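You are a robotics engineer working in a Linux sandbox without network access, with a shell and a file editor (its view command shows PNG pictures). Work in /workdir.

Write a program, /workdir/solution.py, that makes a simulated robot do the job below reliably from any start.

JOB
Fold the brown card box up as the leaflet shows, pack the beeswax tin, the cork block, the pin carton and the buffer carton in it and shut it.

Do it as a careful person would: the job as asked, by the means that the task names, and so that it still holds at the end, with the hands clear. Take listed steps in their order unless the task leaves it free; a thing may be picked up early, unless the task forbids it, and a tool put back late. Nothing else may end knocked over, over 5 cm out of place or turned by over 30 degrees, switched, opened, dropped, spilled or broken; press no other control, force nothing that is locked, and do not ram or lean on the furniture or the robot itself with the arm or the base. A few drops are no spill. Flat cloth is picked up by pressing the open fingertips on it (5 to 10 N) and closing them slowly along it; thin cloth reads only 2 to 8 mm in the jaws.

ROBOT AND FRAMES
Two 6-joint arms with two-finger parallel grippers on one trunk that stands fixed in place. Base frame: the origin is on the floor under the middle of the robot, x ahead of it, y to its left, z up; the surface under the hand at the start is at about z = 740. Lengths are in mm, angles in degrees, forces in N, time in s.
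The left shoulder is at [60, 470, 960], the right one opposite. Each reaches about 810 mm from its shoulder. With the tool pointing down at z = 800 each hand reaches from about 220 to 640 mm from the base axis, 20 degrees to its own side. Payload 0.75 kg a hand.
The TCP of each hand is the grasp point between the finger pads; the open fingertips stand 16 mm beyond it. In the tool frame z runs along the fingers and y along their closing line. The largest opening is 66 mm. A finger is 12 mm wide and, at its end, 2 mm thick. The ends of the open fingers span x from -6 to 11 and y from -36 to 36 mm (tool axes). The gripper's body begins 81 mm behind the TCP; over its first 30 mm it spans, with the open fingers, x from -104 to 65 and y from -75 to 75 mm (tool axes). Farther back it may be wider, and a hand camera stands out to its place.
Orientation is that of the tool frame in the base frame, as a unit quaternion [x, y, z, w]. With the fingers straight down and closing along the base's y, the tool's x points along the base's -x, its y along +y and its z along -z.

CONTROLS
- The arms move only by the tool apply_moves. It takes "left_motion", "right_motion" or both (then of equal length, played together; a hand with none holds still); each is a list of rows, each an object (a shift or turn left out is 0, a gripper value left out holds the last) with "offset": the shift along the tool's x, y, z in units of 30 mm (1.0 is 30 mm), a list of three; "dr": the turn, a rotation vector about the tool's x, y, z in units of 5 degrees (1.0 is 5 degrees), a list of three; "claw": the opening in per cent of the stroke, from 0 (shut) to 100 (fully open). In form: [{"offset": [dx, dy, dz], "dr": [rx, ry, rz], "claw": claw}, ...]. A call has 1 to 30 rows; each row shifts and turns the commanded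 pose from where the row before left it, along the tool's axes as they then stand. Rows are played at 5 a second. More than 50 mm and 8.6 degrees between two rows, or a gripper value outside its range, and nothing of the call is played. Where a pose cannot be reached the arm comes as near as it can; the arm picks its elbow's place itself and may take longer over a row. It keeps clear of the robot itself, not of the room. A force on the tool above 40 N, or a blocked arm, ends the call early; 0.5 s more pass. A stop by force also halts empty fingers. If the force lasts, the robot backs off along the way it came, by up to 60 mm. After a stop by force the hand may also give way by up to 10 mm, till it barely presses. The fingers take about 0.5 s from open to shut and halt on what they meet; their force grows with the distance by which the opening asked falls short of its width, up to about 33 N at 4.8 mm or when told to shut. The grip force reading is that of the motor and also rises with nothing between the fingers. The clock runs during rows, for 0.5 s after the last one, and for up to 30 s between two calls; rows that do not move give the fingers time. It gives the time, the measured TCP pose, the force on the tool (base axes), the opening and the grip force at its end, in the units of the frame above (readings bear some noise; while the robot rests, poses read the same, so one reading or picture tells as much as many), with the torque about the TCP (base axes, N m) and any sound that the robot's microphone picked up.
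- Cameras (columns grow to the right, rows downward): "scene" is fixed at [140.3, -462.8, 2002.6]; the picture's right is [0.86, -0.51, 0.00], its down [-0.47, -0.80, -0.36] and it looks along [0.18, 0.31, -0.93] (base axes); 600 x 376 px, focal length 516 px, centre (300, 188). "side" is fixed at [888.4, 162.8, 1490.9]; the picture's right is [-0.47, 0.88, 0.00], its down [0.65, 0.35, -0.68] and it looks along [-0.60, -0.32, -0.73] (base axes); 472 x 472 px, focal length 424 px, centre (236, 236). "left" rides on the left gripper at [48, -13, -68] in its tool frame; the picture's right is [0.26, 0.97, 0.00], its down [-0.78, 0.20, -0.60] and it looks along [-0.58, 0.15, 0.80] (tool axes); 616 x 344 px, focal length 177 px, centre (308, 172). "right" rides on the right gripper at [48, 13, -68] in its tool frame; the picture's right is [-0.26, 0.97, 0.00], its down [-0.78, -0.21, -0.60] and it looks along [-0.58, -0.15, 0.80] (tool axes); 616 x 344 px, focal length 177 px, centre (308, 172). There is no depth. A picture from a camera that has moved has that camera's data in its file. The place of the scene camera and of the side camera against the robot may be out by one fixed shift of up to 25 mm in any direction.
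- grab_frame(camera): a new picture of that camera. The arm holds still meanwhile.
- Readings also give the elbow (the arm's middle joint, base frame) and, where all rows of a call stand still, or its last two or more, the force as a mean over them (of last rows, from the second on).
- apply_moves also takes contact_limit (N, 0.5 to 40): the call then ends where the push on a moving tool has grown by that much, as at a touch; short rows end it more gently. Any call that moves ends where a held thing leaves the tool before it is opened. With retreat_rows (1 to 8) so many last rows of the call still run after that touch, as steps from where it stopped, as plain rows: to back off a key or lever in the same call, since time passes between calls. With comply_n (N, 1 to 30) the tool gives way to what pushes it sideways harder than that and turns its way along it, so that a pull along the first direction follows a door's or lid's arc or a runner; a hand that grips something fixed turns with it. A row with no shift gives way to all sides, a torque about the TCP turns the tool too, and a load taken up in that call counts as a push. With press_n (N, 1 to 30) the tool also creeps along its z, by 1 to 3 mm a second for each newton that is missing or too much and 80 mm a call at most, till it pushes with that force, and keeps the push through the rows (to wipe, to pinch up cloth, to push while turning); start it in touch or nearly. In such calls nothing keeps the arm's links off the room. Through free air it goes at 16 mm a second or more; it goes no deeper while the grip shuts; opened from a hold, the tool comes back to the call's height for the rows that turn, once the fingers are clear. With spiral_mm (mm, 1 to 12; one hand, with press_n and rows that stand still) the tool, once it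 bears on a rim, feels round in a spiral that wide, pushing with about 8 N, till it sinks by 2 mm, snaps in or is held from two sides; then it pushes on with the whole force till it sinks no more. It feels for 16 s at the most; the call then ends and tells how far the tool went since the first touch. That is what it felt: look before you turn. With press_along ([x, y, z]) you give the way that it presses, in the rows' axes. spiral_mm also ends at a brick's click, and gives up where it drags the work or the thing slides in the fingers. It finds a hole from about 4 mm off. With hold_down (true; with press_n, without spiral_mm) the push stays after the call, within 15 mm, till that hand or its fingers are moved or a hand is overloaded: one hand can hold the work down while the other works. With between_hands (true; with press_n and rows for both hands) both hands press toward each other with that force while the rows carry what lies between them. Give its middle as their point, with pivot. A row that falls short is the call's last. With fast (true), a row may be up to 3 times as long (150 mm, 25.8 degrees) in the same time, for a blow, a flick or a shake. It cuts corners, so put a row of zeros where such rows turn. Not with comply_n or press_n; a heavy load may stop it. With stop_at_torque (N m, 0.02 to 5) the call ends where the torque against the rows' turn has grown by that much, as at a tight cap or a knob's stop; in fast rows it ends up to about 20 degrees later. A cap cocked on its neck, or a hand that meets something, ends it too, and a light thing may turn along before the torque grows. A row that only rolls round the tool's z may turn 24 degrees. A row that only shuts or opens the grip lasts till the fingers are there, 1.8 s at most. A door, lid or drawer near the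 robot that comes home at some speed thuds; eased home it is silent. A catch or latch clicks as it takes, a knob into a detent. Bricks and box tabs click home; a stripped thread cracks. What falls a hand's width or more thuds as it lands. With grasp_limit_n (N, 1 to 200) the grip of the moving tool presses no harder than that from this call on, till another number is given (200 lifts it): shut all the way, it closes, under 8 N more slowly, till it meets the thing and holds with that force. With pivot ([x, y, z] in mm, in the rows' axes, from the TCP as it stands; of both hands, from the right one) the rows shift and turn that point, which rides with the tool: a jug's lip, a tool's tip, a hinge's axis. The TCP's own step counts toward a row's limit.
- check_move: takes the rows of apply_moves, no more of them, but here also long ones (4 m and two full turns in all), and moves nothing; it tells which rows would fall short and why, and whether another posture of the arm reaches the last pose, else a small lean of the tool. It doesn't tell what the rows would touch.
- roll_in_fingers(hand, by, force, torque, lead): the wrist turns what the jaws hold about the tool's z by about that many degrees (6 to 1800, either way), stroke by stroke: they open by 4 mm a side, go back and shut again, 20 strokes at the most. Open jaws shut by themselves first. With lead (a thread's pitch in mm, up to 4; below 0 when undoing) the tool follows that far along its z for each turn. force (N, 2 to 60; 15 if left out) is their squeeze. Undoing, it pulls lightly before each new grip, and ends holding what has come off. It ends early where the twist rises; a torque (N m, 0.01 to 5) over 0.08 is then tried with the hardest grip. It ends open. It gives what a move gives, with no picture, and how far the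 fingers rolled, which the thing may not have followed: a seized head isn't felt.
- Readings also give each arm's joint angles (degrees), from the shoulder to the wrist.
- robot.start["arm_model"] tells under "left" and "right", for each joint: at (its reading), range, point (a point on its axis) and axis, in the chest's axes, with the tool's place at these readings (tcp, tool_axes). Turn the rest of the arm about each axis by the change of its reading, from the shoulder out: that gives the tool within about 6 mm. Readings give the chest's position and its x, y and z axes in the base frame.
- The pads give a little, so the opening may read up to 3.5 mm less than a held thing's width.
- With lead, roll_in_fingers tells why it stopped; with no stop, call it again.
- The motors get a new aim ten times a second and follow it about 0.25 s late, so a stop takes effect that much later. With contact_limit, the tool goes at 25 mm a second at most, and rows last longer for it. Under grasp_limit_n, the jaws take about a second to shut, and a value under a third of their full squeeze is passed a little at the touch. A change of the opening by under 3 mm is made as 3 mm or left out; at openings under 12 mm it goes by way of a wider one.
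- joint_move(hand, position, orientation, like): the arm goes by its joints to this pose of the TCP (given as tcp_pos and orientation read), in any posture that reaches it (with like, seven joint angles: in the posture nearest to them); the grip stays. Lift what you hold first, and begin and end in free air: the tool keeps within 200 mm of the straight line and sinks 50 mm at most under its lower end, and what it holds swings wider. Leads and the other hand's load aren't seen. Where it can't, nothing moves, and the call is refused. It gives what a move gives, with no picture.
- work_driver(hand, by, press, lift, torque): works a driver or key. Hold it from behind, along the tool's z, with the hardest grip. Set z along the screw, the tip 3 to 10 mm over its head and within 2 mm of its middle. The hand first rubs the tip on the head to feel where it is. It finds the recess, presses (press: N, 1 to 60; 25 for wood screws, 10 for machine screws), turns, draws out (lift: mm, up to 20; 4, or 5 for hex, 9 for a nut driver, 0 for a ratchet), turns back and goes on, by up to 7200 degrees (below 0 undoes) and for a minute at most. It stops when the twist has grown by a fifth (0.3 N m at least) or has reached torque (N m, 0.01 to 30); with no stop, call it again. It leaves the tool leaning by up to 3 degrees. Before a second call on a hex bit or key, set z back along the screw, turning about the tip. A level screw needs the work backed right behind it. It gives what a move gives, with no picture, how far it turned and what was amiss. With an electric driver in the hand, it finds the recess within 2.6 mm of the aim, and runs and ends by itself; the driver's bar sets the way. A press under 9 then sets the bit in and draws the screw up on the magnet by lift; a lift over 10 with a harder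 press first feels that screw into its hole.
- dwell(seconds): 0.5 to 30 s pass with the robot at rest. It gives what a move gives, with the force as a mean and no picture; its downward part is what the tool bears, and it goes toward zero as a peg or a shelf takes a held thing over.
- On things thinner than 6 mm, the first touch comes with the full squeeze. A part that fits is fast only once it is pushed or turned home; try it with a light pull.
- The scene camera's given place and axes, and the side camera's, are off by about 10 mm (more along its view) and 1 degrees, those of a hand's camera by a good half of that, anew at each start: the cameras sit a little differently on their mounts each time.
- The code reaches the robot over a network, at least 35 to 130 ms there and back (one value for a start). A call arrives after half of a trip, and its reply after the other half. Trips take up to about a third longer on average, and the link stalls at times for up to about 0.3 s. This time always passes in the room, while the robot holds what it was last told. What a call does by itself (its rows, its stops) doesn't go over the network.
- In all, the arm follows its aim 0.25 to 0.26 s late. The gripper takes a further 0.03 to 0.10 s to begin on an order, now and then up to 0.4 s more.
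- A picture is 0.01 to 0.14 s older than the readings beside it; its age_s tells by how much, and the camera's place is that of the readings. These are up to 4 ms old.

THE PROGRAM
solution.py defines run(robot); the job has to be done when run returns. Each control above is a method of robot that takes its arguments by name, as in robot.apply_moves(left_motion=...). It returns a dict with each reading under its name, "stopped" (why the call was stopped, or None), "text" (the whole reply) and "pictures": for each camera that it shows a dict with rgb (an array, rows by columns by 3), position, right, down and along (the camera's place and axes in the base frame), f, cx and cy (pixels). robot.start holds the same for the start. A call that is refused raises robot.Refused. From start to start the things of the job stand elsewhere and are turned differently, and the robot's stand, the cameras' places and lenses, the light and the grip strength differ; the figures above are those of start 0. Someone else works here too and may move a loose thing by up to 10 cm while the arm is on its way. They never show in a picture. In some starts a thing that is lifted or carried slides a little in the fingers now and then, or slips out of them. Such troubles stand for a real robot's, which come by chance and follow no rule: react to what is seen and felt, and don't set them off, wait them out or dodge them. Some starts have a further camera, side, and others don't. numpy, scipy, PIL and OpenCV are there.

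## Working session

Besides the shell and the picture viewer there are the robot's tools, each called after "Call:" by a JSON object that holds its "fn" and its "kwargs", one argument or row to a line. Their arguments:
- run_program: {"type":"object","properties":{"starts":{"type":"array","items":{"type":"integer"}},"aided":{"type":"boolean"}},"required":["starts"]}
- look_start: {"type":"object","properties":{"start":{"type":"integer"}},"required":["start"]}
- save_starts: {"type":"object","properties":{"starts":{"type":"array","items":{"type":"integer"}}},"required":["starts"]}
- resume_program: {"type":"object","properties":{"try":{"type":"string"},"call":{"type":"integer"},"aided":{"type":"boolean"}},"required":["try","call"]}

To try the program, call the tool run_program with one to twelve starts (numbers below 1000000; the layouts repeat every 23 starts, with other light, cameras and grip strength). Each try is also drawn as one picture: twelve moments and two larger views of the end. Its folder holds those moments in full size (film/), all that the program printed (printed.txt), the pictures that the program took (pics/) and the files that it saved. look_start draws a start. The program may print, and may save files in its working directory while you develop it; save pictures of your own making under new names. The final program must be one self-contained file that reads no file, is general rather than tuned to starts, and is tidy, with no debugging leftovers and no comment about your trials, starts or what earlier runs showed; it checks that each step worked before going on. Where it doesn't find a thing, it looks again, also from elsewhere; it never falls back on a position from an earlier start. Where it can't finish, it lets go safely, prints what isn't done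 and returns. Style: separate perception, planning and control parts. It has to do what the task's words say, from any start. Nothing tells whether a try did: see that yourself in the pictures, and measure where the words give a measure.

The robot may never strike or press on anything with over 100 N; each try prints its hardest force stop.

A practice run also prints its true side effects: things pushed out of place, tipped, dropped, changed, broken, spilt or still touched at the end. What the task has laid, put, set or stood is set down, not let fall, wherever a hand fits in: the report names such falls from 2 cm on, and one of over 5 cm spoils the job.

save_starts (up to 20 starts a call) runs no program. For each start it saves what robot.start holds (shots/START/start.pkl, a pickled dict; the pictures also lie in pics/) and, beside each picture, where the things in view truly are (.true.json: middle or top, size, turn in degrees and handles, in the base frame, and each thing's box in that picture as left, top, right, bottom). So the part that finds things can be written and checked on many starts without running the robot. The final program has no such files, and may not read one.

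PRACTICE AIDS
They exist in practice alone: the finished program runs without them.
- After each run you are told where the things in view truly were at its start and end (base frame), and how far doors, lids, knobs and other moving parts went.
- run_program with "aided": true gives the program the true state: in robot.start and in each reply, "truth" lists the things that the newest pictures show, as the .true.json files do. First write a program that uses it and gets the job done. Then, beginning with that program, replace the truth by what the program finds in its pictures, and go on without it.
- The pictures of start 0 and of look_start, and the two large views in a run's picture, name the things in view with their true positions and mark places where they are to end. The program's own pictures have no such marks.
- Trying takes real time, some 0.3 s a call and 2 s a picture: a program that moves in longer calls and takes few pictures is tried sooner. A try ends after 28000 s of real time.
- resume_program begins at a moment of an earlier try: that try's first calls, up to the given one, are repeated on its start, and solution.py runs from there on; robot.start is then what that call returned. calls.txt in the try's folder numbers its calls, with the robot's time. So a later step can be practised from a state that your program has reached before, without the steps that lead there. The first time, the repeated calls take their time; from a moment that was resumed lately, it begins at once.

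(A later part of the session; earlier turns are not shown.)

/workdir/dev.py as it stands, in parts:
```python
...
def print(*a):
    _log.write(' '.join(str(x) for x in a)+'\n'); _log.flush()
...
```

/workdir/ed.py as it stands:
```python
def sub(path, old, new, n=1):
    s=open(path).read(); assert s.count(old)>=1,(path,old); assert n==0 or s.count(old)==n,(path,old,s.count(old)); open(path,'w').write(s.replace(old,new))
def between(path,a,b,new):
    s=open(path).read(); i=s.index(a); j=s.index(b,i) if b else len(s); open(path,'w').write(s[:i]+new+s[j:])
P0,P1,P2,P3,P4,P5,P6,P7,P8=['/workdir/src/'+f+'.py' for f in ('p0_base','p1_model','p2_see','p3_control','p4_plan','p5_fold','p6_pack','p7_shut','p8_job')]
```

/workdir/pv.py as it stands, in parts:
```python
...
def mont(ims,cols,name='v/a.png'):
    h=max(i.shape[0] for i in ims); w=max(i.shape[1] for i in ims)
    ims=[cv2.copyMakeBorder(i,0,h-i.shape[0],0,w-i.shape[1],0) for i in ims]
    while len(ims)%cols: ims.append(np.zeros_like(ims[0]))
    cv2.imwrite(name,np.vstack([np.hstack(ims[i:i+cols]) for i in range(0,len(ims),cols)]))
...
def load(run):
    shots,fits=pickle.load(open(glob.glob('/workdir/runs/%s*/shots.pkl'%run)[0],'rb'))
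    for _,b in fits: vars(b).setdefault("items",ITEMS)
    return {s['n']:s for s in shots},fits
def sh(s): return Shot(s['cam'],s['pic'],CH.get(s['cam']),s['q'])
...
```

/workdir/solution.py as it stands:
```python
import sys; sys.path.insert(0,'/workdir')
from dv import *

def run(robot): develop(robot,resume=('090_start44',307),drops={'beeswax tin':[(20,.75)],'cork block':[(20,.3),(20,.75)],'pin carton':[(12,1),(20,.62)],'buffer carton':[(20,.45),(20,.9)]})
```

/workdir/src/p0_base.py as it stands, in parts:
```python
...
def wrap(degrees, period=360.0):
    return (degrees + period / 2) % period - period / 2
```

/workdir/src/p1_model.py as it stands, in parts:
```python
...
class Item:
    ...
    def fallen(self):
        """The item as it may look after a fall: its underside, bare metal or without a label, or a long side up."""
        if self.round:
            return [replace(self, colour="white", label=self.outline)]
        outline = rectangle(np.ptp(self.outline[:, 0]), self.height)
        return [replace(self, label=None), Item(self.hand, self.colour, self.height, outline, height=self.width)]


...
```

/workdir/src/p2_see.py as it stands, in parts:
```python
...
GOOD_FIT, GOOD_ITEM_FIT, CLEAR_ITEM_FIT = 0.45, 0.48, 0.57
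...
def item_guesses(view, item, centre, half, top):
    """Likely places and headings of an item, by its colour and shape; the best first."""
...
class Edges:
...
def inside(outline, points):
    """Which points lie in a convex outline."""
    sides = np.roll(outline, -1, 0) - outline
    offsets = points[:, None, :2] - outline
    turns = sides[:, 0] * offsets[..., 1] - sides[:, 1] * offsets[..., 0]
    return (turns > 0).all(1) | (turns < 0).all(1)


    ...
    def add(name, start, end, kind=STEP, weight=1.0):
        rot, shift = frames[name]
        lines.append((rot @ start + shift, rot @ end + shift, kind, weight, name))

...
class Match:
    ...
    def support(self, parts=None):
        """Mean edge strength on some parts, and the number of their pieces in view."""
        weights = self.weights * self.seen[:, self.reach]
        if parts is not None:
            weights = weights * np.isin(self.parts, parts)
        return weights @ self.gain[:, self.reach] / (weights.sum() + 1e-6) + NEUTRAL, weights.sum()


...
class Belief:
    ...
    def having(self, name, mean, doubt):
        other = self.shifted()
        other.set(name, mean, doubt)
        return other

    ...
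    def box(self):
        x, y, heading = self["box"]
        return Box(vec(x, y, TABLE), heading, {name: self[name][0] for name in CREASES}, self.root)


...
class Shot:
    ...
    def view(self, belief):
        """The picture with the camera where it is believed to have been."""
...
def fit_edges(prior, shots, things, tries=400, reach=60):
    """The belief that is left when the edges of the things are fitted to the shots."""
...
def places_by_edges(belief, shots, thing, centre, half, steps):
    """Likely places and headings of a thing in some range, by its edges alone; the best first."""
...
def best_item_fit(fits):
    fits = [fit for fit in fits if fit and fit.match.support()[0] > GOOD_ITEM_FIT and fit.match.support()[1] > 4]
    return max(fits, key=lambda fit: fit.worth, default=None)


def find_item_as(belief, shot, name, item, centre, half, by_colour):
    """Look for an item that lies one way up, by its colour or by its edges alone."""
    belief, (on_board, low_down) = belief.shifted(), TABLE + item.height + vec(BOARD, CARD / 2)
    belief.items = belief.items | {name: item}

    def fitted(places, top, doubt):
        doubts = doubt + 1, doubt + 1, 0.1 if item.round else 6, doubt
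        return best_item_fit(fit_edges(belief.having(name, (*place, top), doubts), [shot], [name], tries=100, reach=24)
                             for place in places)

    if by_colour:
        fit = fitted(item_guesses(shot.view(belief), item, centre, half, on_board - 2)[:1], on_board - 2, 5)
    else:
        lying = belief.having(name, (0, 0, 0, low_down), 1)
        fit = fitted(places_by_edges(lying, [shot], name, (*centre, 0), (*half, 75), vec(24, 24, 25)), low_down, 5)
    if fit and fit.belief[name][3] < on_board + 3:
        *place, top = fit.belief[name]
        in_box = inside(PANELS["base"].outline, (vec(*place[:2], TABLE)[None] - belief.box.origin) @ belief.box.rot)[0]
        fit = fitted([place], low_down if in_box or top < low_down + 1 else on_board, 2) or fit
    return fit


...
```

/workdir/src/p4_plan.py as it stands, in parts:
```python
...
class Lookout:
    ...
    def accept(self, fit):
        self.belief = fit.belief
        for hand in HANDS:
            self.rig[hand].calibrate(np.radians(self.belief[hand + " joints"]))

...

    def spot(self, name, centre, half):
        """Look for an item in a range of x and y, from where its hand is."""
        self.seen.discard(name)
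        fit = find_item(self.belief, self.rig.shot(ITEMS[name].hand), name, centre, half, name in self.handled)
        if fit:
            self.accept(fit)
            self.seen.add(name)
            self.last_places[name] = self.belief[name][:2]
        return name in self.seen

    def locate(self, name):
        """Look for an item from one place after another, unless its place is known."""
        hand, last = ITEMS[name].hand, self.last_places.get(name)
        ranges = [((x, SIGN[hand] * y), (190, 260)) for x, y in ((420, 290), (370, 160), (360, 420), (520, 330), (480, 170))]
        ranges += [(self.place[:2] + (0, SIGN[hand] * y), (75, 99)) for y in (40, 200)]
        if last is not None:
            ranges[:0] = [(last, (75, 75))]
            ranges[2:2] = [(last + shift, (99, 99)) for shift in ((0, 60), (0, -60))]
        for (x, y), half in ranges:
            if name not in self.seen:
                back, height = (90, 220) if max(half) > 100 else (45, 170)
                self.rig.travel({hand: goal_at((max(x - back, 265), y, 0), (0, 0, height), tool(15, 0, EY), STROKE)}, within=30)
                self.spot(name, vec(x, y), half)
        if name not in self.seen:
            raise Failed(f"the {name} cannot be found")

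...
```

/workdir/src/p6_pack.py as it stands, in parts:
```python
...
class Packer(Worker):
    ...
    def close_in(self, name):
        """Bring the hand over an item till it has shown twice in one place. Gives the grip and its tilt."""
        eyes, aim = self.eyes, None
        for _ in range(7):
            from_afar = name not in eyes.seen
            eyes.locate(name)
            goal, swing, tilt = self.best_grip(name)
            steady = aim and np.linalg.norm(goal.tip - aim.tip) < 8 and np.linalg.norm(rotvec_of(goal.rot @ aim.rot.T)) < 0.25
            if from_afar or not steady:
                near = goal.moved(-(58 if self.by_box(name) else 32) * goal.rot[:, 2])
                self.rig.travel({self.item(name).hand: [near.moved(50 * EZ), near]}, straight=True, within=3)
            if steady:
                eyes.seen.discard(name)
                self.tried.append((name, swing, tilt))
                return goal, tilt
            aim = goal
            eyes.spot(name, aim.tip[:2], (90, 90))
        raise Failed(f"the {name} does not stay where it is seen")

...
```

Call:
{"fn": "resume_program", "kwargs": {
  "try": "090_start44",
  "call": 307,
  "aided": true
}}

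```text
start 44: the program ran to its end; ended at 1772 s after 345 calls; force stops 0; side effects: cork block was let fall 3 cm into its place; picture: runs/094_start44/film.png
truly, at the start (base frame, mm): brown card box middle [281.0, -66.0, 741.0], turned -70.0 degrees; beeswax tin middle [384.0, 229.0, 758.0], turned -87.0 degrees; brown card box inside top [283.0, -65.0, 743.0], turned -70.0 degrees; cork block middle [301.0, 225.0, 758.0], turned -79.0 degrees; pin carton middle [313.0, -396.0, 758.0], turned -172.0 degrees; buffer carton middle [295.0, -315.0, 758.0], turned -161.0 degrees; brown card box left back ear middle [316.0, 83.0, 741.0], turned to 0.0 degrees (shut 90.0, open 0.0); brown card box left lid wing middle [396.0, 101.0, 741.0], turned to 0.0 degrees (shut 90.0, open 0.0); brown card box back wall middle [360.0, -37.0, 741.0], turned to -0.0 degrees (shut 90.0, open 0.0); brown card box lid middle [433.0, -11.0, 741.0], turned to -0.0 degrees (shut 90.0, open 0.0); brown card box left side middle [238.0, 55.0, 741.0], turned to 0.0 degrees (shut 90.0, open 0.0); brown card box lid flap middle [502.0, 14.0, 741.0], turned to 0.0 degrees (shut 90.0, open 0.0); finish goods board middle [336.0, 227.0, 744.0], turned -87.0 degrees; brown card box right side middle [325.0, -186.0, 741.0], turned to 0.0 degrees (shut 90.0, open 0.0); brown card box right back ear middle [402.0, -158.0, 741.0], turned to 0.0 degrees (shut 90.0, open 0.0); brown card box left front ear middle [158.0, 26.0, 741.0], turned to -0.0 degrees (shut 90.0, open 0.0)
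truly, at the end (base frame, mm): brown card box middle [348.0, -44.0, 741.0], turned -88.0 degrees; beeswax tin middle [348.0, 21.0, 752.0], turned -179.0 degrees; cork block middle [331.0, 156.0, 755.0], turned -87.0 degrees; pin carton middle [383.0, -50.0, 752.0], turned 92.0 degrees; buffer carton middle [337.0, -106.0, 752.0], turned -88.0 degrees; brown card box right lid wing middle [357.0, -145.0, 767.0], turned to 94.9 degrees (shut 90.0, open 0.0); brown card box right side middle [352.0, -151.0, 763.0], turned to 89.4 degrees (shut 90.0, open 0.0); brown card box left lid wing middle [349.0, 55.0, 767.0], turned to 98.8 degrees (shut 90.0, open 0.0); brown card box left side middle [344.0, 62.0, 763.0], turned to 89.4 degrees (shut 90.0, open 0.0); brown card box lid middle [355.0, -44.0, 783.0], turned to 94.2 degrees (shut 90.0, open 0.0); brown card box wall top middle [290.0, -47.0, 785.0], turned to 84.3 degrees (shut 90.0, open 0.0); brown card box back wall middle [411.0, -42.0, 763.0], turned to 87.2 degrees (shut 90.0, open 0.0); finish goods board middle [336.0, 227.0, 744.0], turned -87.0 degrees; brown card box inner wall middle [294.0, -46.0, 764.0], turned to 94.7 degrees (shut 90.0, open 0.0); brown card box front wall middle [287.0, -47.0, 763.0], turned to 89.3 degrees (shut 90.0, open 0.0); spare goods board middle [303.0, -349.0, 744.0], turned -167.0 degrees
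truly, parts that move: brown card box left back ear turns from 90 (shut) to 0 (open) degrees: 0 at the start, 0 to 90.1 on the way, 89.3 at the end; brown card box left lid wing turns from 90 (shut) to 0 (open) degrees: 0 at the start, 0 to 99.6 on the way, 98.8 at the end; brown card box back wall turns from 90 (shut) to 0 (open) degrees: -0 at the start, -0 to 90.6 on the way, 87.2 at the end; brown card box lid turns from 90 (shut) to 0 (open) degrees: -0 at the start, -0 to 94.2 on the way, 94.2 at the end; brown card box left side turns from 90 (shut) to 0 (open) degrees: 0 at the start, 0 to 89.4 on the way, 89.4 at the end; brown card box lid flap turns from 90 (shut) to 0 (open) degrees: 0 at the start, 0 to 111.1 on the way, 85.4 at the end; brown card box right side turns from 90 (shut) to 0 (open) degrees: 0 at the start, 0 to 89.4 on the way, 89.4 at the end; brown card box right back ear turns from 90 (shut) to 0 (open) degrees: 0 at the start, 0 to 90.1 on the way, 89.3 at the end
```

```bash
cd /workdir && ./P 094 150 | head -120
```

```text
== 16 pack the beeswax tin @ 307 t=942 real=0 
#313 take_hold:55 L(-20.4,107.1,28.1) e(-0.7,0.8,0.1) w2.0 R(-20.0,-107.0,27.6) e(-0.2,-0.3,-0.4) P(1,2,-6) w2.0  | box=279,-39,1 
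[1 looks]   fit 3 0.57 11   beeswax 0.57/11 (1.8,-2.3,87.0,-0.3)
#321 close_in:99 L(34.3,264.8,43.6) e(1.1,-2.5,-1.1) w64.3  |  
  fit 6 0.78 12   beeswax 0.78/12 (1.7,-0.3,87.0,-0.4)
#323 pick_up:113 L(44.5,268.7,17.1) e(0.5,0.6,2.5) w64.3  |  
#324 take_hold:55 L(46.3,267.8,16.9) e(2.3,-0.3,2.3) w49.0  | beeswax=384,228,758/y-87 
#325 carry:123 L(44.3,269.4,51.7) e(0.3,1.3,0.7) w49.0  | beeswax=383,230,793/y-87 
  PRINT DROP beeswax tin 0.75
#328 carry:123 L(3.0,179.0,51.0) e(-0.1,119.0,-0.0)  | beeswax=346,139,749/y-170 the held thing left the tool
#329 carry:125  |  
  PRINT Interrupted: the held thing left the tool
[1 looks]   fit 3 0.51 12   beeswax 0.51/12 (-2.6,-0.6,-10.0,8.6)
#341 close_in:99 L(-1.9,188.1,44.4) e(0.2,0.9,-0.3)  |  
  fit 9 0.69 20   beeswax 0.69/20 (1.0,-0.7,-10.0,0.6)
#343 close_in:99 L(0.8,188.0,36.2) e(-0.6,0.9,-0.5)  |  
  fit 9 0.68 20   beeswax 0.68/20 (1.0,-1.2,-10.0,0.6)
#345 pick_up:113 L(2.9,174.9,7.4) e(-0.5,-0.9,0.8)  |  
#346 take_hold:55 L(3.2,172.9,7.7) e(-0.3,-2.9,1.0) w49.3  |  
#347 carry:123 L(1.5,174.9,53.1) e(-2.0,-0.8,0.8) w49.3  | beeswax=344,142,794/y-170/t1 
#348 carry:123 L(2.5,59.8,49.4) e(-0.6,-0.2,-1.6) w49.3  | beeswax=346,26,792/y180 
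#349 carry:123 L(1.0,60.4,40.1) e(-2.1,0.4,-0.9) w49.3  | beeswax=345,27,782/y179/t1 
  fit 92 0.62 253   beeswax 0.75/22 (0.2,-3.0,-88.9,-1.1)
#351 carry:123 L(2.2,57.8,9.9) e(-0.7,-0.6,-1.2) w49.3  | beeswax=347,25,752/y179 
#353 put_in:158 L(2.4,57.3,79.4) e(-0.6,-1.1,0.4)  |  
  fit 104 0.67 251   beeswax 0.69/21 (0.5,-1.6,-89.0,-0.7)
== 17 pack the cork block @ 358 t=1024 real=60 
[2 looks]   fit 6 0.70 13   cork 0.70/13 (-0.8,-0.9,0.1,-0.1)
#363 close_in:99 L(-44.7,268.9,48.0) e(-0.2,0.5,1.5)  |  
  fit 7 0.73 16   cork 0.73/16 (0.1,-1.5,0.5,-0.6)
#365 pick_up:113 L(-40.7,261.8,13.6) e(1.7,-0.6,-0.8)  |  
#366 take_hold:55 L(-39.9,260.0,13.9) e(2.6,-2.4,-0.5) w35.0  | cork=303,225,759/y-78 
#367 carry:123 L(-42.4,261.2,52.1) e(0.1,-1.2,1.1) w35.0  | cork=300,226,797/y-78 
  PRINT DROP cork block 0.3
#370 carry:123 L(-18.0,198.6,50.0) e(-8.0,198.1,-1.0)  | cork=331,156,755/y-87/t14 the held thing left the tool
#371 carry:125  |  
  PRINT Interrupted: the held thing left the tool
[1 looks]   fit 4 0.58 13   cork 0.58/13 (-1.4,-1.6,-5.8,2.7)
#383 close_in:99 L(-13.4,203.1,44.0) e(0.5,-0.3,-0.8)  |  
  fit 4 0.51 18   cork 0.51/18 (0.7,-23.0,-2.9,1.2)
#385 close_in:99 L(-11.6,181.4,42.9) e(0.7,-0.7,-0.4)  |  
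  fit 6 0.77 12   cork 0.77/12 (-48.4,30.3,-90.0,-5.5)
#387 close_in:99 L(-70.2,227.9,38.3) e(0.1,1.8,1.7)  |  
  fit 5 0.50 23   cork 0.50/23 (-61.0,83.5,1.7,-0.9)
#389 close_in:99 L(-69.6,289.3,91.7) e(1.8,0.4,49.2)  |  
#390 close_in:99 L(-70.3,288.0,44.2) e(1.1,-0.8,1.7)  |  
  fit 10 0.53 36   cork 0.53/36 (-54.7,116.7,-89.7,4.7)
#392 close_in:99 L(-60.2,313.3,46.3) e(-1.7,-0.1,-0.5)  |  
  fit 4 0.48 19   cork 0.48/19 (-22.6,145.3,89.7,-2.4)
#394 close_in:99 L(-46.5,331.5,80.1) e(-2.4,-6.5,39.1)  |  
#395 close_in:99 L(-44.6,337.5,40.6) e(-0.4,-0.5,-0.4)  |  
  fit 5 0.74 10   cork 0.74/10 (-101.4,106.0,90.0,-4.5)
#397 close_in:99 L(-89.6,310.5,74.7) e(15.7,7.7,37.2)  |  
#398 close_in:99 L(-104.1,302.8,36.7) e(1.2,0.1,-0.9)  |  
  fit 6 0.57 20   cork 0.57/20 (-45.0,106.9,-89.5,3.4)
  PRINT Interrupted: the cork block does not stay where it is seen
#407 close_in:99 L(-66.9,300.8,46.1) e(0.0,-1.8,0.6)  |  
  fit 5 0.59 18   cork 0.59/18 (-93.7,62.0,0.1,0.6)
#409 close_in:99 L(-96.1,249.0,46.5) e(0.9,-1.3,0.7)  |  
  fit 5 0.50 21   cork 0.50/21 (-81.5,56.5,0.0,12.8)
#411 close_in:99 L(-92.4,253.1,103.7) e(-1.2,0.1,45.6)  |  
#412 close_in:99 L(-91.2,254.4,57.9) e(0.0,1.4,-0.2)  |  
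  fit 3 0.52 11   cork 0.52/11 (-9.3,-28.5,86.2,13.8)
#414 close_in:99 L(-31.8,169.2,55.5) e(-0.4,1.4,-0.3)  |  
  fit 7 0.57 22   cork 0.57/22 (4.0,-0.2,-11.8,-4.2)
#416 close_in:99 L(-7.4,205.1,37.4) e(0.3,0.2,-0.5)  |  
  fit 5 0.51 20   cork 0.51/20 (12.3,-7.2,86.5,19.6)
#418 close_in:99 L(-10.3,189.2,60.7) e(-0.6,0.0,-1.0)  |  
  fit 6 0.50 26   cork 0.50/26 (0.1,-0.5,-7.6,1.1)
#420 close_in:99 L(-12.0,204.1,44.8) e(0.2,-0.6,1.6)  |  
  fit 4 0.59 11   cork 0.59/11 (23.6,-79.0,86.2,-4.7)
  PRINT Interrupted: the cork block does not stay where it is seen
#429 close_in:99 L(-5.5,117.4,61.7) e(1.5,0.1,-0.1)  |  
  fit 7 0.53 26   cork 0.53/26 (0.4,3.9,-7.2,1.2)
#431 close_in:99 L(-11.9,209.3,42.0) e(-0.2,0.4,-1.3)  |  
  fit 4 0.50 16   cork 0.50/16 (2.2,-28.7,1.3,-4.3)
#433 close_in:99 L(-11.0,175.2,39.4) e(0.3,-1.1,1.6)  |  
  fit 5 0.56 22   cork 0.56/22 (4.8,-24.5,87.3,18.0)
#435 close_in:99 L(-19.9,172.2,60.2) e(-3.0,0.6,0.2)  |  
#436 close_in:99 L(-20.4,172.5,56.4) e(-3.4,0.9,-3.7)  |  
#437 close_in:99 L(-20.0,173.3,55.8) e(-3.0,1.7,-4.3)  |  
  fit 6 0.51 25   cork 0.51/25 (0.7,-0.8,-8.6,1.1)
#439 close_in:99 L(-9.4,206.1,43.2) e(1.9,1.9,0.1)  |  
  fit 4 0.49 16   cork 0.49/16 (23.4,-20.7,86.4,13.5)
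#441 close_in:99 L(1.7,174.0,55.2) e(0.1,-1.5,-0.4)  |  
  fit 8 0.51 32   cork 0.51/32 (-0.7,-0.6,-6.4,2.0)
#443 close_in:99 L(-13.4,205.3,43.9) e(-0.5,1.0,-0.2)  |  
  fit 3 0.48 17   cork 0.48/17 (0.8,-23.5,-2.2,0.9)
  PRINT Interrupted: the cork block does not stay where it is seen
#452 close_in:99 L(-11.3,182.2,44.6) e(1.0,0.8,1.6)  |  
  fit 5 0.53 23   cork 0.53/23 (2.3,-21.8,87.2,19.5)
#454 close_in:99 L(-20.0,174.7,61.1) e(-0.3,0.4,-0.5)  |  
  fit 7 0.61 21   cork 0.61/21 (-30.1,-77.0,87.2,21.6)
#456 close_in:99 L(-24.0,128.1,122.8) e(1.3,8.9,34.8)  |  
#457 close_in:99 L(-24.4,120.1,84.8) e(0.9,1.0,-3.3)  |  
#458 close_in:99 L(-24.7,120.1,84.4) e(0.6,1.0,-3.7)  |  
#459 close_in:99 L(-24.8,120.2,84.3) e(0.5,1.0,-3.8)  |  
  fit 7 0.57 24   cork 0.57/24 (8.6,-98.1,87.1,12.6)
#461 close_in:99 L(13.3,99.5,78.3) e(-0.1,1.6,-0.7)  |  
  fit 5 0.55 18   cork 0.55/18 (28.5,-78.3,87.0,20.4)
#463 close_in:99 L(-0.3,112.3,128.9) e(2.0,-5.4,42.0)  |  
#464 close_in:99 L(-2.1,115.9,87.5) e(0.2,-1.8,0.7)  |  
  fit 6 0.53 25   cork 0.53/25 (0.2,3.1,-5.8,1.1)
#466 close_in:99 L(-10.9,207.7,44.4) e(1.4,-0.3,1.2)  |  
  fit 4 0.50 18   cork 0.50/18 (0.7,-21.3,87.2,12.9)
#468 close_in:99 L(-21.9,173.9,54.9) e(-0.7,-0.8,-0.1)  |  
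  fit 6 0.49 25   cork 0.49/25 (0.4,-0.9,-8.7,1.5)
  PRINT Interrupted: the cork block does not stay where it is seen
#477 close_in:99 L(-11.7,204.9,43.2) e(-0.1,0.7,-0.3)  |  
  fit 4 0.50 16   cork 0.50/16 (52.2,-3.5,-90.0,12.9)
#479 close_in:99 L(30.2,191.4,54.7) e(-0.1,-0.9,-0.2)  |  
  fit 6 0.56 22   cork 0.56/22 (-1.0,-0.4,-5.0,0.8)
#481 close_in:99 L(-11.7,204.0,42.6) e(1.8,-0.7,-0.3)  |  
  fit 5 0.50 19   cork 0.50/19 (1.0,-22.2,87.8,12.9)
#483 close_in:99 L(-21.8,172.8,54.3) e(-0.8,-1.1,-0.6)  |  
  fit 5 0.49 25   cork 0.49/25 (1.0,-0.9,-9.2,1.1)
#485 close_in:99 L(-11.1,205.4,44.8) e(-0.2,1.2,1.7)  |  
  fit 4 0.49 18   cork 0.49/18 (2.1,-24.6,86.6,12.4)
#487 close_in:99 L(-20.2,172.4,54.0) e(-0.4,0.7,-0.4)  |  
  fit 7 0.54 25   cork 0.54/25 (3.3,-0.3,-9.9,-3.2)
```

```bash
cd /workdir && ./P 094 150 | sed -n 121,200p; python3 - <<'E'
from pv import *
S,F=load('094')
ks=[382,384,415,417]
mont([S[k]['pic']['rgb'][...,::-1] for k in ks],2)
E
```

```text
#489 close_in:99 L(-7.2,206.0,38.7) e(1.3,1.3,-0.2)  |  
  fit 5 0.53 19   cork 0.53/19 (16.1,-6.8,83.7,20.0)
  PRINT Interrupted: the cork block does not stay where it is seen
== FAILED could not pack the cork block
== 18 pack the pin carton @ 497 t=1477 real=465 
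[1 looks]   fit 13 0.78 25   pin 0.78/25 (-0.8,-1.3,-0.1,-0.1)
#500 close_in:99 R(-33.2,-355.8,46.3) e(-0.9,1.3,-0.6) w64.3  |  
  fit 22 0.79 41   pin 0.79/41 (-2.2,0.3,-0.0,-0.2)
#502 pick_up:113 R(-33.2,-356.0,12.9) e(0.5,-0.5,-1.8) w64.3  |  
#503 take_hold:55 R(-33.9,-355.6,12.4) e(-0.2,-0.0,-2.3) w35.0  | pin=314,-395,758/y-172 
  PRINT DROP pin carton 1
#506 carry:123 R(-31.9,-354.1,51.6) e(1.8,1.4,0.6)  | pin=315,-395,758/y-172 the held thing left the tool
#507 carry:125  |  
  PRINT Interrupted: the held thing left the tool
[1 looks]   fit 11 0.78 21   pin 0.78/21 (-2.0,-0.4,-0.4,-0.1)
#519 close_in:99 R(-34.4,-353.7,106.1) e(-7.5,0.9,59.6)  |  
#520 close_in:99 R(-26.4,-356.2,45.6) e(0.5,-1.6,-0.8)  |  
  fit 22 0.81 39   pin 0.81/39 (-2.9,-0.3,-0.4,-0.3)
#522 pick_up:113 R(-33.2,-355.9,14.8) e(0.1,-0.8,0.1)  |  
#523 take_hold:55 R(-35.0,-355.0,13.2) e(-1.7,0.1,-1.5) w35.0  | pin=314,-394,758/y-172 
#524 carry:123 R(-31.9,-354.6,50.2) e(1.4,0.5,-0.8) w35.0  | pin=317,-394,795/y-172 
  PRINT DROP pin carton 0.62
#527 carry:123 R(36.0,-177.2,50.5) e(1.0,-172.2,-0.5)  | pin=381,-220,749/y90 the held thing left the tool
#528 carry:125  |  
  PRINT Interrupted: the held thing left the tool
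[1 looks]   fit 10 0.70 22   pin 0.70/22 (-3.9,-0.9,-0.1,8.6)
#540 close_in:99 R(32.7,-189.5,45.8) e(-0.0,0.2,1.1)  |  
  fit 20 0.80 37   pin 0.80/37 (-2.0,-0.5,-0.1,-0.3)
#542 close_in:99 R(34.0,-189.3,35.9) e(-0.7,0.0,0.2)  |  
  fit 20 0.80 37   pin 0.80/37 (-1.9,-0.3,-0.1,-0.2)
#544 pick_up:113 R(35.3,-177.9,5.4) e(0.6,0.3,-0.4)  |  
#545 take_hold:55 R(36.7,-175.6,5.1) e(1.9,2.6,-0.8) w35.0  | pin=383,-220,749/y90 
#546 carry:123 R(34.6,-176.8,48.8) e(-0.2,1.3,-2.2) w35.0  | pin=381,-221,793/y90 
#547 carry:123 R(35.0,-3.7,48.5) e(0.0,0.3,-2.5) w35.0  | pin=379,-48,792/y91/t1 
#548 carry:123 R(35.2,-4.9,38.9) e(0.2,-0.9,-2.1) w35.0  | pin=380,-49,783/y90/t1 
  fit 67 0.69 158   pin 0.80/39 (0.1,0.7,0.2,-0.3)
#550 carry:123 R(34.1,-3.2,8.4) e(-0.1,-0.5,-0.7) w35.0  | pin=379,-47,752/y90 
#552 put_in:158 R(35.1,-1.4,82.6) e(0.9,1.2,3.6)  |  
  fit 75 0.75 152   pin 0.79/38 (0.1,-0.2,-0.0,-0.7)
== 19 pack the buffer carton @ 557 t=1582 real=533 
[1 looks]   fit 6 0.77 12   buffer 0.77/12 (-0.5,-1.0,2.5,-0.0)
#560 close_in:99 R(-51.1,-274.0,47.1) e(-0.9,1.6,0.2)  |  
  fit 21 0.76 41   buffer 0.76/41 (-2.1,0.6,-0.2,0.2)
#562 pick_up:113 R(-51.6,-274.7,14.6) e(0.1,-0.7,-0.6)  |  
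#563 take_hold:55 R(-52.6,-273.6,13.4) e(-0.9,0.5,-1.8) w34.7  | buffer=294,-314,758/y-161 
#564 carry:123 R(-51.1,-273.0,50.6) e(0.7,1.0,-0.4) w34.7  | buffer=295,-313,795/y-161 
  PRINT DROP buffer carton 0.45
#567 carry:123 R(-11.6,-189.7,50.8) e(-1.6,-128.7,-0.2)  | buffer=336,-225,754/y-101/t11 the held thing left the tool
#568 carry:125  |  
  PRINT Interrupted: the held thing left the tool
[1 looks]   fit 10 0.69 22   buffer 0.69/22 (-1.9,0.5,4.8,3.8)
#580 close_in:99 R(-11.4,-193.3,43.8) e(-0.2,-0.2,-1.1)  |  
  fit 13 0.58 39   buffer 0.58/39 (-3.8,-9.2,1.5,3.0)
#582 close_in:99 R(-12.3,-201.5,45.5) e(1.2,1.3,1.4)  |  
  fit 13 0.58 38   buffer 0.58/38 (-4.4,-10.5,1.6,3.4)
#584 pick_up:113 R(-10.6,-193.6,14.8) e(1.7,-0.4,0.4)  |  
#585 take_hold:55 R(-9.4,-192.3,15.0) e(3.0,1.0,0.6) w34.7  | buffer=338,-224,754/y-98/t10 
#586 carry:123 R(-12.3,-192.2,51.7) e(0.1,1.1,0.7) w34.7  | buffer=335,-224,791/y-98/t10 
  PRINT DROP buffer carton 0.9
#589 carry:123 R(-8.5,-65.1,69.4) e(1.5,-6.1,18.4)  | buffer=336,-99,752/y-88 the held thing left the tool
#590 carry:125  |  
  PRINT Interrupted: the held thing left the tool
[1 looks]   fit 11 0.77 21   buffer 0.77/21 (0.8,-0.6,-0.2,-1.1)
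#602 close_in:99 R(-8.0,-69.2,65.3) e(-0.9,-0.8,0.3)  |  
  fit 12 0.81 22   buffer 0.81/22 (-0.8,0.0,0.3,-0.9)
#604 pick_up:113 R(-7.3,-55.8,9.4) e(1.8,1.9,1.3) w45.6  |  
#605 take_hold:55 R(-6.6,-54.8,8.9) e(2.4,2.9,0.8) w34.7  | buffer=339,-99,752/y-88 
#606 carry:123 R(-8.0,-57.3,56.8) e(1.0,0.4,0.1) w34.7  | buffer=337,-101,800/y-88 
#607 carry:123 R(-8.7,-59.4,51.2) e(1.3,0.6,0.2) w34.7  | buffer=336,-104,794/y-90/t1 
#608 carry:123 R(-10.3,-59.9,40.7) e(-0.3,0.1,-0.3) w34.7  | buffer=335,-104,784/y-90/t1 
  fit 77 0.64 199   buffer 0.79/42 (-0.7,0.4,0.3,-1.1)
#610 carry:123 R(-12.2,-58.1,8.9) e(-1.9,-0.5,-0.9) w34.7  | buffer=333,-102,752/y-90 
#612 put_in:158 R(-10.5,-56.8,80.6) e(-0.2,0.8,1.6)  |  
  fit 105 0.70 234   buffer 0.81/24 (-0.3,0.4,-0.4,-0.3)
== 20 shut the lid @ 617 t=1679 real=603 
#623 take_hold:55 L(5.4,102.6,27.2) e(1.4,-3.7,0.2) w2.0  | box=345,-45,0 beeswax=347,20,752/y180 pin=380,-51,752/y90 buffer=334,-106,752/y-
#624 swing_lid:43 R(223.8,-47.5,93.4) e(-0.4,-1.5,-2.3)  | box=344,-45,-1 BW=37 FLAP=71 beeswax=347,20,752/y179 pin=378,-52,752/y89 buffer=3
#625 swing_lid:44 R(32.2,-45.2,149.5) e(-2.3,2.3,5.1)  | box=343,-45,-1 LBE=90 RBE=90 BW=91 LID=24 FLAP=64 beeswax=346,20,752/y179 
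#627 swing_lid:46 L(-45.7,223.2,76.2) e(0.3,-3.1,-0.8) w24.1  |  
#628 swing_lid:47 R(-17.4,-45.5,99.3) e(-4.2,2.0,-1.5)  | box=344,-45,-1 LID=61 FLAP=62 beeswax=347,20,752/y179 pin=379,-52,752/y89 
```

View /workdir/v/a.png

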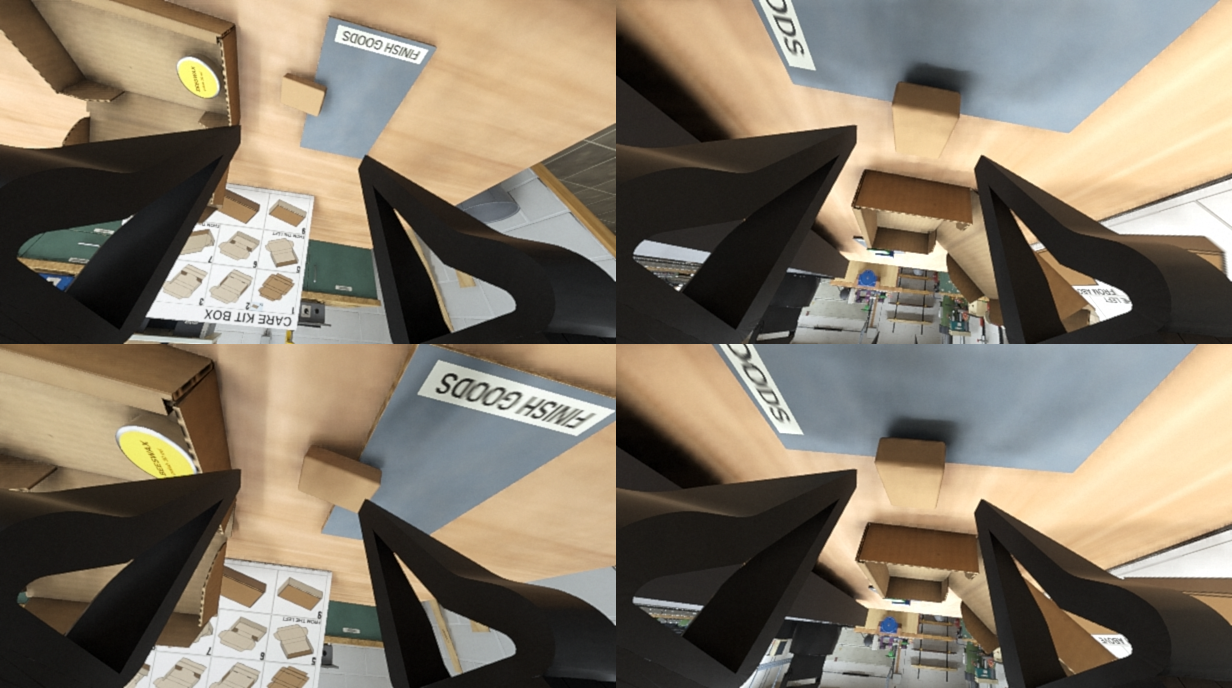

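```bash
cd /workdir && python3 - <<'E'
from ed import *
between(P2,"def find_item_as(",None,'''def item_levels(item):
    """Heights of an item's top: on a board, and on the table or in the box."""
    return TABLE + item.height + vec(BOARD, CARD / 2)


def fit_item(belief, shot, name, places):
    """Fit an item from some likely places, and again at the level of what it lies on. Gives None if nothing is like it."""
    item = belief.items[name]

    def fitted(places, doubt):
        doubts = doubt + 1, doubt + 1, 0.1 if item.round else 6, doubt
        return best_item_fit(fit_edges(belief.having(name, place, doubts), [shot], [name], tries=100, reach=24)
                             for place in places)

    fit, (on_board, low_down) = fitted(places, 5), item_levels(item)
    if fit and fit.belief[name][3] < on_board + 3:
        *place, top = fit.belief[name]
        in_box = inside(PANELS["base"].outline, (vec(*place[:2], TABLE)[None] - belief.box.origin) @ belief.box.rot)[0]
        fit = fitted([(*place, low_down if in_box or top < low_down + 1 else on_board)], 2) or fit
    return fit


def find_item(belief, shot, name, centre, half, handled):
    """Look for an item in a range of x and y; in a small one also off its board, and fallen over if it was handled."""
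    def search(look, by_colour):
        on_board, low_down = item_levels(look)
        lying = belief.having(name, (0, 0, 0, on_board - 2 if by_colour else low_down), 1)
        lying.items = belief.items | {name: look}
        places = (item_guesses(shot.view(belief), look, centre, half, on_board - 2)[:1] if by_colour else
                  places_by_edges(lying, [shot], name, (*centre, 0), (*half, 75), vec(24, 24, 25)))
        return fit_item(lying, shot, name, [(*place, lying[name][3]) for place in places])

    item = ITEMS[name]
    fit = search(item, by_colour=True)
    if max(half) > 100 or fit and (not handled or fit.match.support()[0] > CLEAR_ITEM_FIT):
        return fit
    stands_out = item.colour != "brown"     # off its board a brown item is coloured like all round it
    looks = item.fallen() if handled else [] if stands_out else [item]
    return best_item_fit([fit] + [search(look, stands_out) for look in looks])
''')
between(P4,"    def spot(","    def locate(",'''    def spot(self, name, centre=None, half=None):
        """From where its hand is, look for an item in a range of x and y, or else where it was last seen."""
        shot = self.rig.shot(ITEMS[name].hand)
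        fit = (find_item(self.belief, shot, name, centre, half, name in self.handled) if half else
               fit_item(self.belief, shot, name, [self.belief[name]]))
        self.seen.discard(name)
        if fit:
            self.accept(fit)
            self.seen.add(name)
            self.last_places[name] = self.belief[name][:2]

''')
sub(P6,"eyes.spot(name, aim.tip[:2], (90, 90))","eyes.spot(name)")
E
cat > t20.py <<'E'
from pv import *
o=[]
for d in sorted(glob.glob('runs/088_*')+glob.glob('runs/09[0234]_*')):
    S,F=load(d[5:]); name=None; prev=''
    for l in open(d+'/log.txt'):
        m=re.match(r'== \d+ pack the (\w+ \w+)',l)
        if m: name=m[1]
        m=re.match(r'#(\d+) spot',l)
        if m and ' close_in' in prev and int(m[1]) in S and name in S[int(m[1])]['T']:
            n=int(m[1]); b=[b for k,b in F if k<n][-1]; T=S[n]['T']; t=T[name]
            for k,v in b.items.items(): vars(v).setdefault('height',18.)
            err=lambda b: b[name][:2]-t['centre'][:2]
            if np.linalg.norm(err(b))>12 and t['tilt']>5: continue
            f=fit_item(b,sh(S[n]),name,[b[name]]); old=[b for k,b in F if k==n]
            dd=f.belief[name]-old[0][name] if f and old else None
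            if dd is not None: dd[2]=0 if name[0:3]=='bee' else wrap(dd[2],180)
            if dd is None or np.abs(dd).max()>1.5: print(d[5:8],n,name[:4],'t%d'%t['tilt'],'before',err(b),'new',(err(f.belief),'%.2f'%f.match.support()[0]) if f else None,'old',err(old[0]) if old else None,dd)
            o.append(n)
        if l[0]=='#': prev=l
print(len(o))
E
python3 t20.py 2>&1 | sed 's/array//g' | cut -c1-150
```

```text
088 331 bees t0 before [-2.2  2.1] new (([-2.5,  1.7]), '0.78') old [-0.8  0.6] [-1.6  1.1  0.   1.2]
088 369 pin  t0 before [-3.1  2.3] new (([-1.4,  3. ]), '0.76') old [-1.   6.7] [-0.4 -3.6 -0.1  1.5]
088 387 buff t0 before [-1.6  2.2] new (([-2.2,  3.3]), '0.75') old [3.7 8.5] [-5.9 -5.2  1.   1.2]
088 407 buff t0 before [-5.9  3.4] new (([-2.2,  1.5]), '0.74') old [-2.9 -0.9] [ 0.6  2.4  0.1 -4.3]
088 349 bees t0 before [ 0.6 -8.5] new (([-0.6, -6.8]), '0.78') old [ 0.9 -7.8] [-1.5  1.   0.   1.2]
088 386 pin  t0 before [-6.8 -5.4] new (([-7.8, -5.5]), '0.76') old [-5.9 -8.1] [-1.9  2.6 -0.4  1.6]
088 406 buff t0 before [-32.9 -21. ] new None old [-13.3  -2.1] None
088 409 buff t0 before [-13.3  -2.1] new (([-8.8, -4.8]), '0.79') old [-5.4 -7.1] [-3.3  2.3 -0.2  1.4]
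088 315 bees t0 before [3.1 1. ] new (([1.9, 1.4]), '0.78') old [3.6 0.5] [-1.6  0.8  0.   1.3]
088 351 pin  t0 before [3.5 2.2] new (([2.2, 1.9]), '0.73') old [3.9 5.2] [-1.7 -3.3 -0.2  1.8]
088 321 bees t0 before [-5.6  1.4] new (([-7. , -0.6]), '0.76') old [-4.2 -2.4] [-2.8  1.7  0.   3.9]
088 357 pin  t0 before [-7.1  1.6] new (([-7.9,  1.9]), '0.77') old [-9.  7.] [ 1.1 -5.2  0.   2.1]
088 373 bees t0 before [-5.6  4.1] new (([-5.6,  2.1]), '0.78') old [-3.8  2. ] [-1.8  0.1  0.   1.1]
088 413 pin  t0 before [-3.8 -0.5] new (([-3.2,  1.3]), '0.77') old [-0.7  2.9] [-2.5 -1.5 -0.3  0.9]
088 358 bees t0 before [ 6.5 -2.3] new (([ 5.9, -3.2]), '0.78') old [ 7.7 -4.2] [-1.8  1.   0.   1.3]
088 394 pin  t0 before [ 2.9 -1.3] new (([ 1.7, -2.4]), '0.78') old [ 5.  -6.3] [-3.2  3.9 -0.3  2. ]
088 339 bees t0 before [31.7 -9. ] new None old [1.9 0.4] None
088 341 bees t0 before [1.9 0.4] new (([1.6, 1.2]), '0.78') old [3.3 0.3] [-1.7  0.9  0.   1.1]
088 395 buff t0 before [3.7 1. ] new (([3.8, 1.9]), '0.77') old [4.5 5.2] [-0.7 -3.3 -0.5  1.5]
088 329 bees t0 before [ 3.7 -2.7] new (([ 3.7, -3.1]), '0.76') old [ 5.3 -4. ] [-1.6  0.9  0.   1.2]
088 368 pin  t0 before [-1.3 -1.5] new (([-3.4, -1.6]), '0.73') old [-3.8  0.9] [ 0.4 -2.5 -0.1  0.9]
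090 322 bees t0 before [ 2.2 -2.7] new (([ 1.4, -1.2]), '0.78') old [ 3.1 -2.2] [-1.6  0.9  0.   1.1]
090 360 pin  t0 before [-0.3 -1.4] new (([-1.7,  0.5]), '0.82') old [2.4 0.5] [-4.1 -0.  -0.3  1.6]
090 377 pin  t0 before [-1.1 -1.1] new (([-1.5, -0.1]), '0.81') old [3. 0.] [-4.5 -0.1 -0.2  1.5]
090 394 pin  t0 before [-1.5 -0.4] new (([-1.6,  0.2]), '0.81') old [2.5 0.3] [-4.  -0.1 -0.1  1.4]
090 411 pin  t0 before [-1.4 -0.6] new (([-2. ,  0.6]), '0.81') old [1.5 0.6] [-3.5 -0.   0.1  1.3]
090 429 pin  t0 before [-1.8 -0.9] new (([-2.1,  0. ]), '0.82') old [ 2.  -0.3] [-4.1  0.3 -0.4  1.7]
090 446 pin  t0 before [-1.7 -1.1] new (([-2.2, -0.1]), '0.81') old [ 2.2 -0.1] [-4.4  0.1 -0.2  1.7]
090 465 buff t0 before [ 0.1 -1.1] new (([-1.6,  0.8]), '0.82') old [1.7 1.6] [-3.4 -0.7 -0.7  1.4]
090 344 bees t0 before [5.1 0.8] new (([ 5.5, -2. ]), '0.78') old [ 7.3 -2.7] [-1.8  0.7  0.   1.3]
090 381 pin  t0 before [-2.1 -2.8] new (([-2.7, -2.2]), '0.72') old [-1.9  1.2] [-0.7 -3.4 -0.4  1.4]
092 322 bees t0 before [ 2.5 -2.6] new (([ 1.7, -0.2]), '0.78') old [3.2 0. ] [-1.5 -0.3  0.   1. ]
092 342 bees t0 before [ 2.4 -0.2] new (([ 1.3, -1.6]), '0.78') old [ 2.1 -3.4] [-0.8  1.8  0.   1.2]
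093 342 bees t11 before [ 0.2 -1.4] new None old [ 2.4 -8. ] None
093 344 bees t11 before [ 2.4 -8. ] new None old None None
093 348 bees t11 before [-0.  -1.7] new None old None None
093 352 bees t11 before [-0.1 -1.7] new None old None None
093 356 bees t11 before [ 0.4 -2.1] new None old None None
093 360 bees t11 before [-0.1 -2. ] new None old None None
093 371 bees t11 before [-0.1 -1.9] new None old None None
093 375 bees t11 before [ 0.6 -2.2] new None old None None
093 379 bees t11 before [ 0.8 -1.7] new None old None None
093 383 bees t11 before [ 0.5 -1.7] new None old None None
093 387 bees t11 before [ 1.2 -2.2] new None old None None
093 391 bees t11 before [ 0.9 -2.1] new None old None None
093 402 bees t11 before [ 0.5 -1.8] new None old None None
093 406 bees t11 before [ 3.2 -2.3] new None old None None
093 410 bees t11 before [ 1.  -2.1] new None old None None
093 414 bees t11 before [ 1.2 -2.1] new (([ 2.4, -6.5]), '0.48') old None None
093 418 bees t11 before [ 0.5 -2.4] new None old [  5.5 -15.1] None
093 431 bees t11 before [ 1.2 -1.5] new None old None None
093 435 bees t11 before [ 1.1 -2.2] new None old None None
093 439 bees t11 before [ 0.8 -2. ] new None old None None
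093 443 bees t11 before [ 0.7 -2.3] new None old None None
093 447 bees t11 before [ 1. -2.] new None old [ 2.7 -7.6] None
093 449 bees t11 before [ 2.7 -7.6] new None old None None
093 460 bees t11 before [ 0.4 -1.7] new None old [ 2.7 -8.3] None
093 462 bees t11 before [ 2.7 -8.3] new None old None None
093 466 bees t11 before [ 0.7 -1.9] new None old None None
093 470 bees t11 before [ 0.7 -1.7] new None old [ 2.7 -8.1] None
093 472 bees t11 before [ 2.7 -8.1] new None old None None
093 476 bees t11 before [ 0.4 -1.6] new None old None None
093 509 cork t90 before [2.6 0.9] new None old [-14.5  26. ] None
093 544 cork t90 before [ 3.3 -1.5] new None old [-25.4 -41.7] None
093 610 cork t87 before [2.4 0.7] new None old [ 69.2 -51.9] None
094 384 cork t14 before [-1.4 -1.6] new None old [  0.7 -23. ] None
094 417 cork t14 before [ 4.  -0.2] new None old [12.3 -7.2] None
094 421 cork t14 before [ 0.1 -0.5] new None old [ 23.6 -79. ] None
094 432 cork t14 before [0.4 3.9] new None old [  2.2 -28.7] None
094 440 cork t14 before [ 0.7 -0.8] new None old [ 23.4 -20.7] None
094 444 cork t14 before [-0.7 -0.6] new None old [  0.8 -23.5] None
094 467 cork t14 before [0.2 3.1] new (([-0.2,  5.6]), '0.61') old [  0.7 -21.3] [ -0.8  27.  -87.9 -13.6]
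094 478 cork t14 before [ 0.4 -0.9] new None old [52.2 -3.5] None
094 482 cork t14 before [-1.  -0.4] new None old [  1.  -22.2] None
094 486 cork t14 before [ 1.  -0.9] new None old [  2.1 -24.6] None
094 490 cork t14 before [ 3.3 -0.3] new None old [16.1 -6.8] None
116
```

```bash
cd /workdir && cat B && ./B && python3 -m pyflakes solution.py 2>&1 | head; python3 -c "import solution"
```

```text
#!/bin/bash
# build the self-contained solution.py
cd /workdir && python3 - <<'P'
import glob,re
parts=[open('src/head.txt').read()]
for i,f in enumerate(sorted(glob.glob('src/p[0-8]_*.py'))):
    s=re.sub(r'^from p\d_\w+ import \*\n\n','',open(f).read())
    parts.append(s.rstrip('\n')+'\n'+('\n\n' if i<8 else ''))
open('solution.py','w').write(''.join(parts))
P
python3 -c "import ast;ast.parse(open('/workdir/solution.py').read())" && wc -l /workdir/solution.py
2133 /workdir/solution.py
python3.13: No module named pyflakes
```

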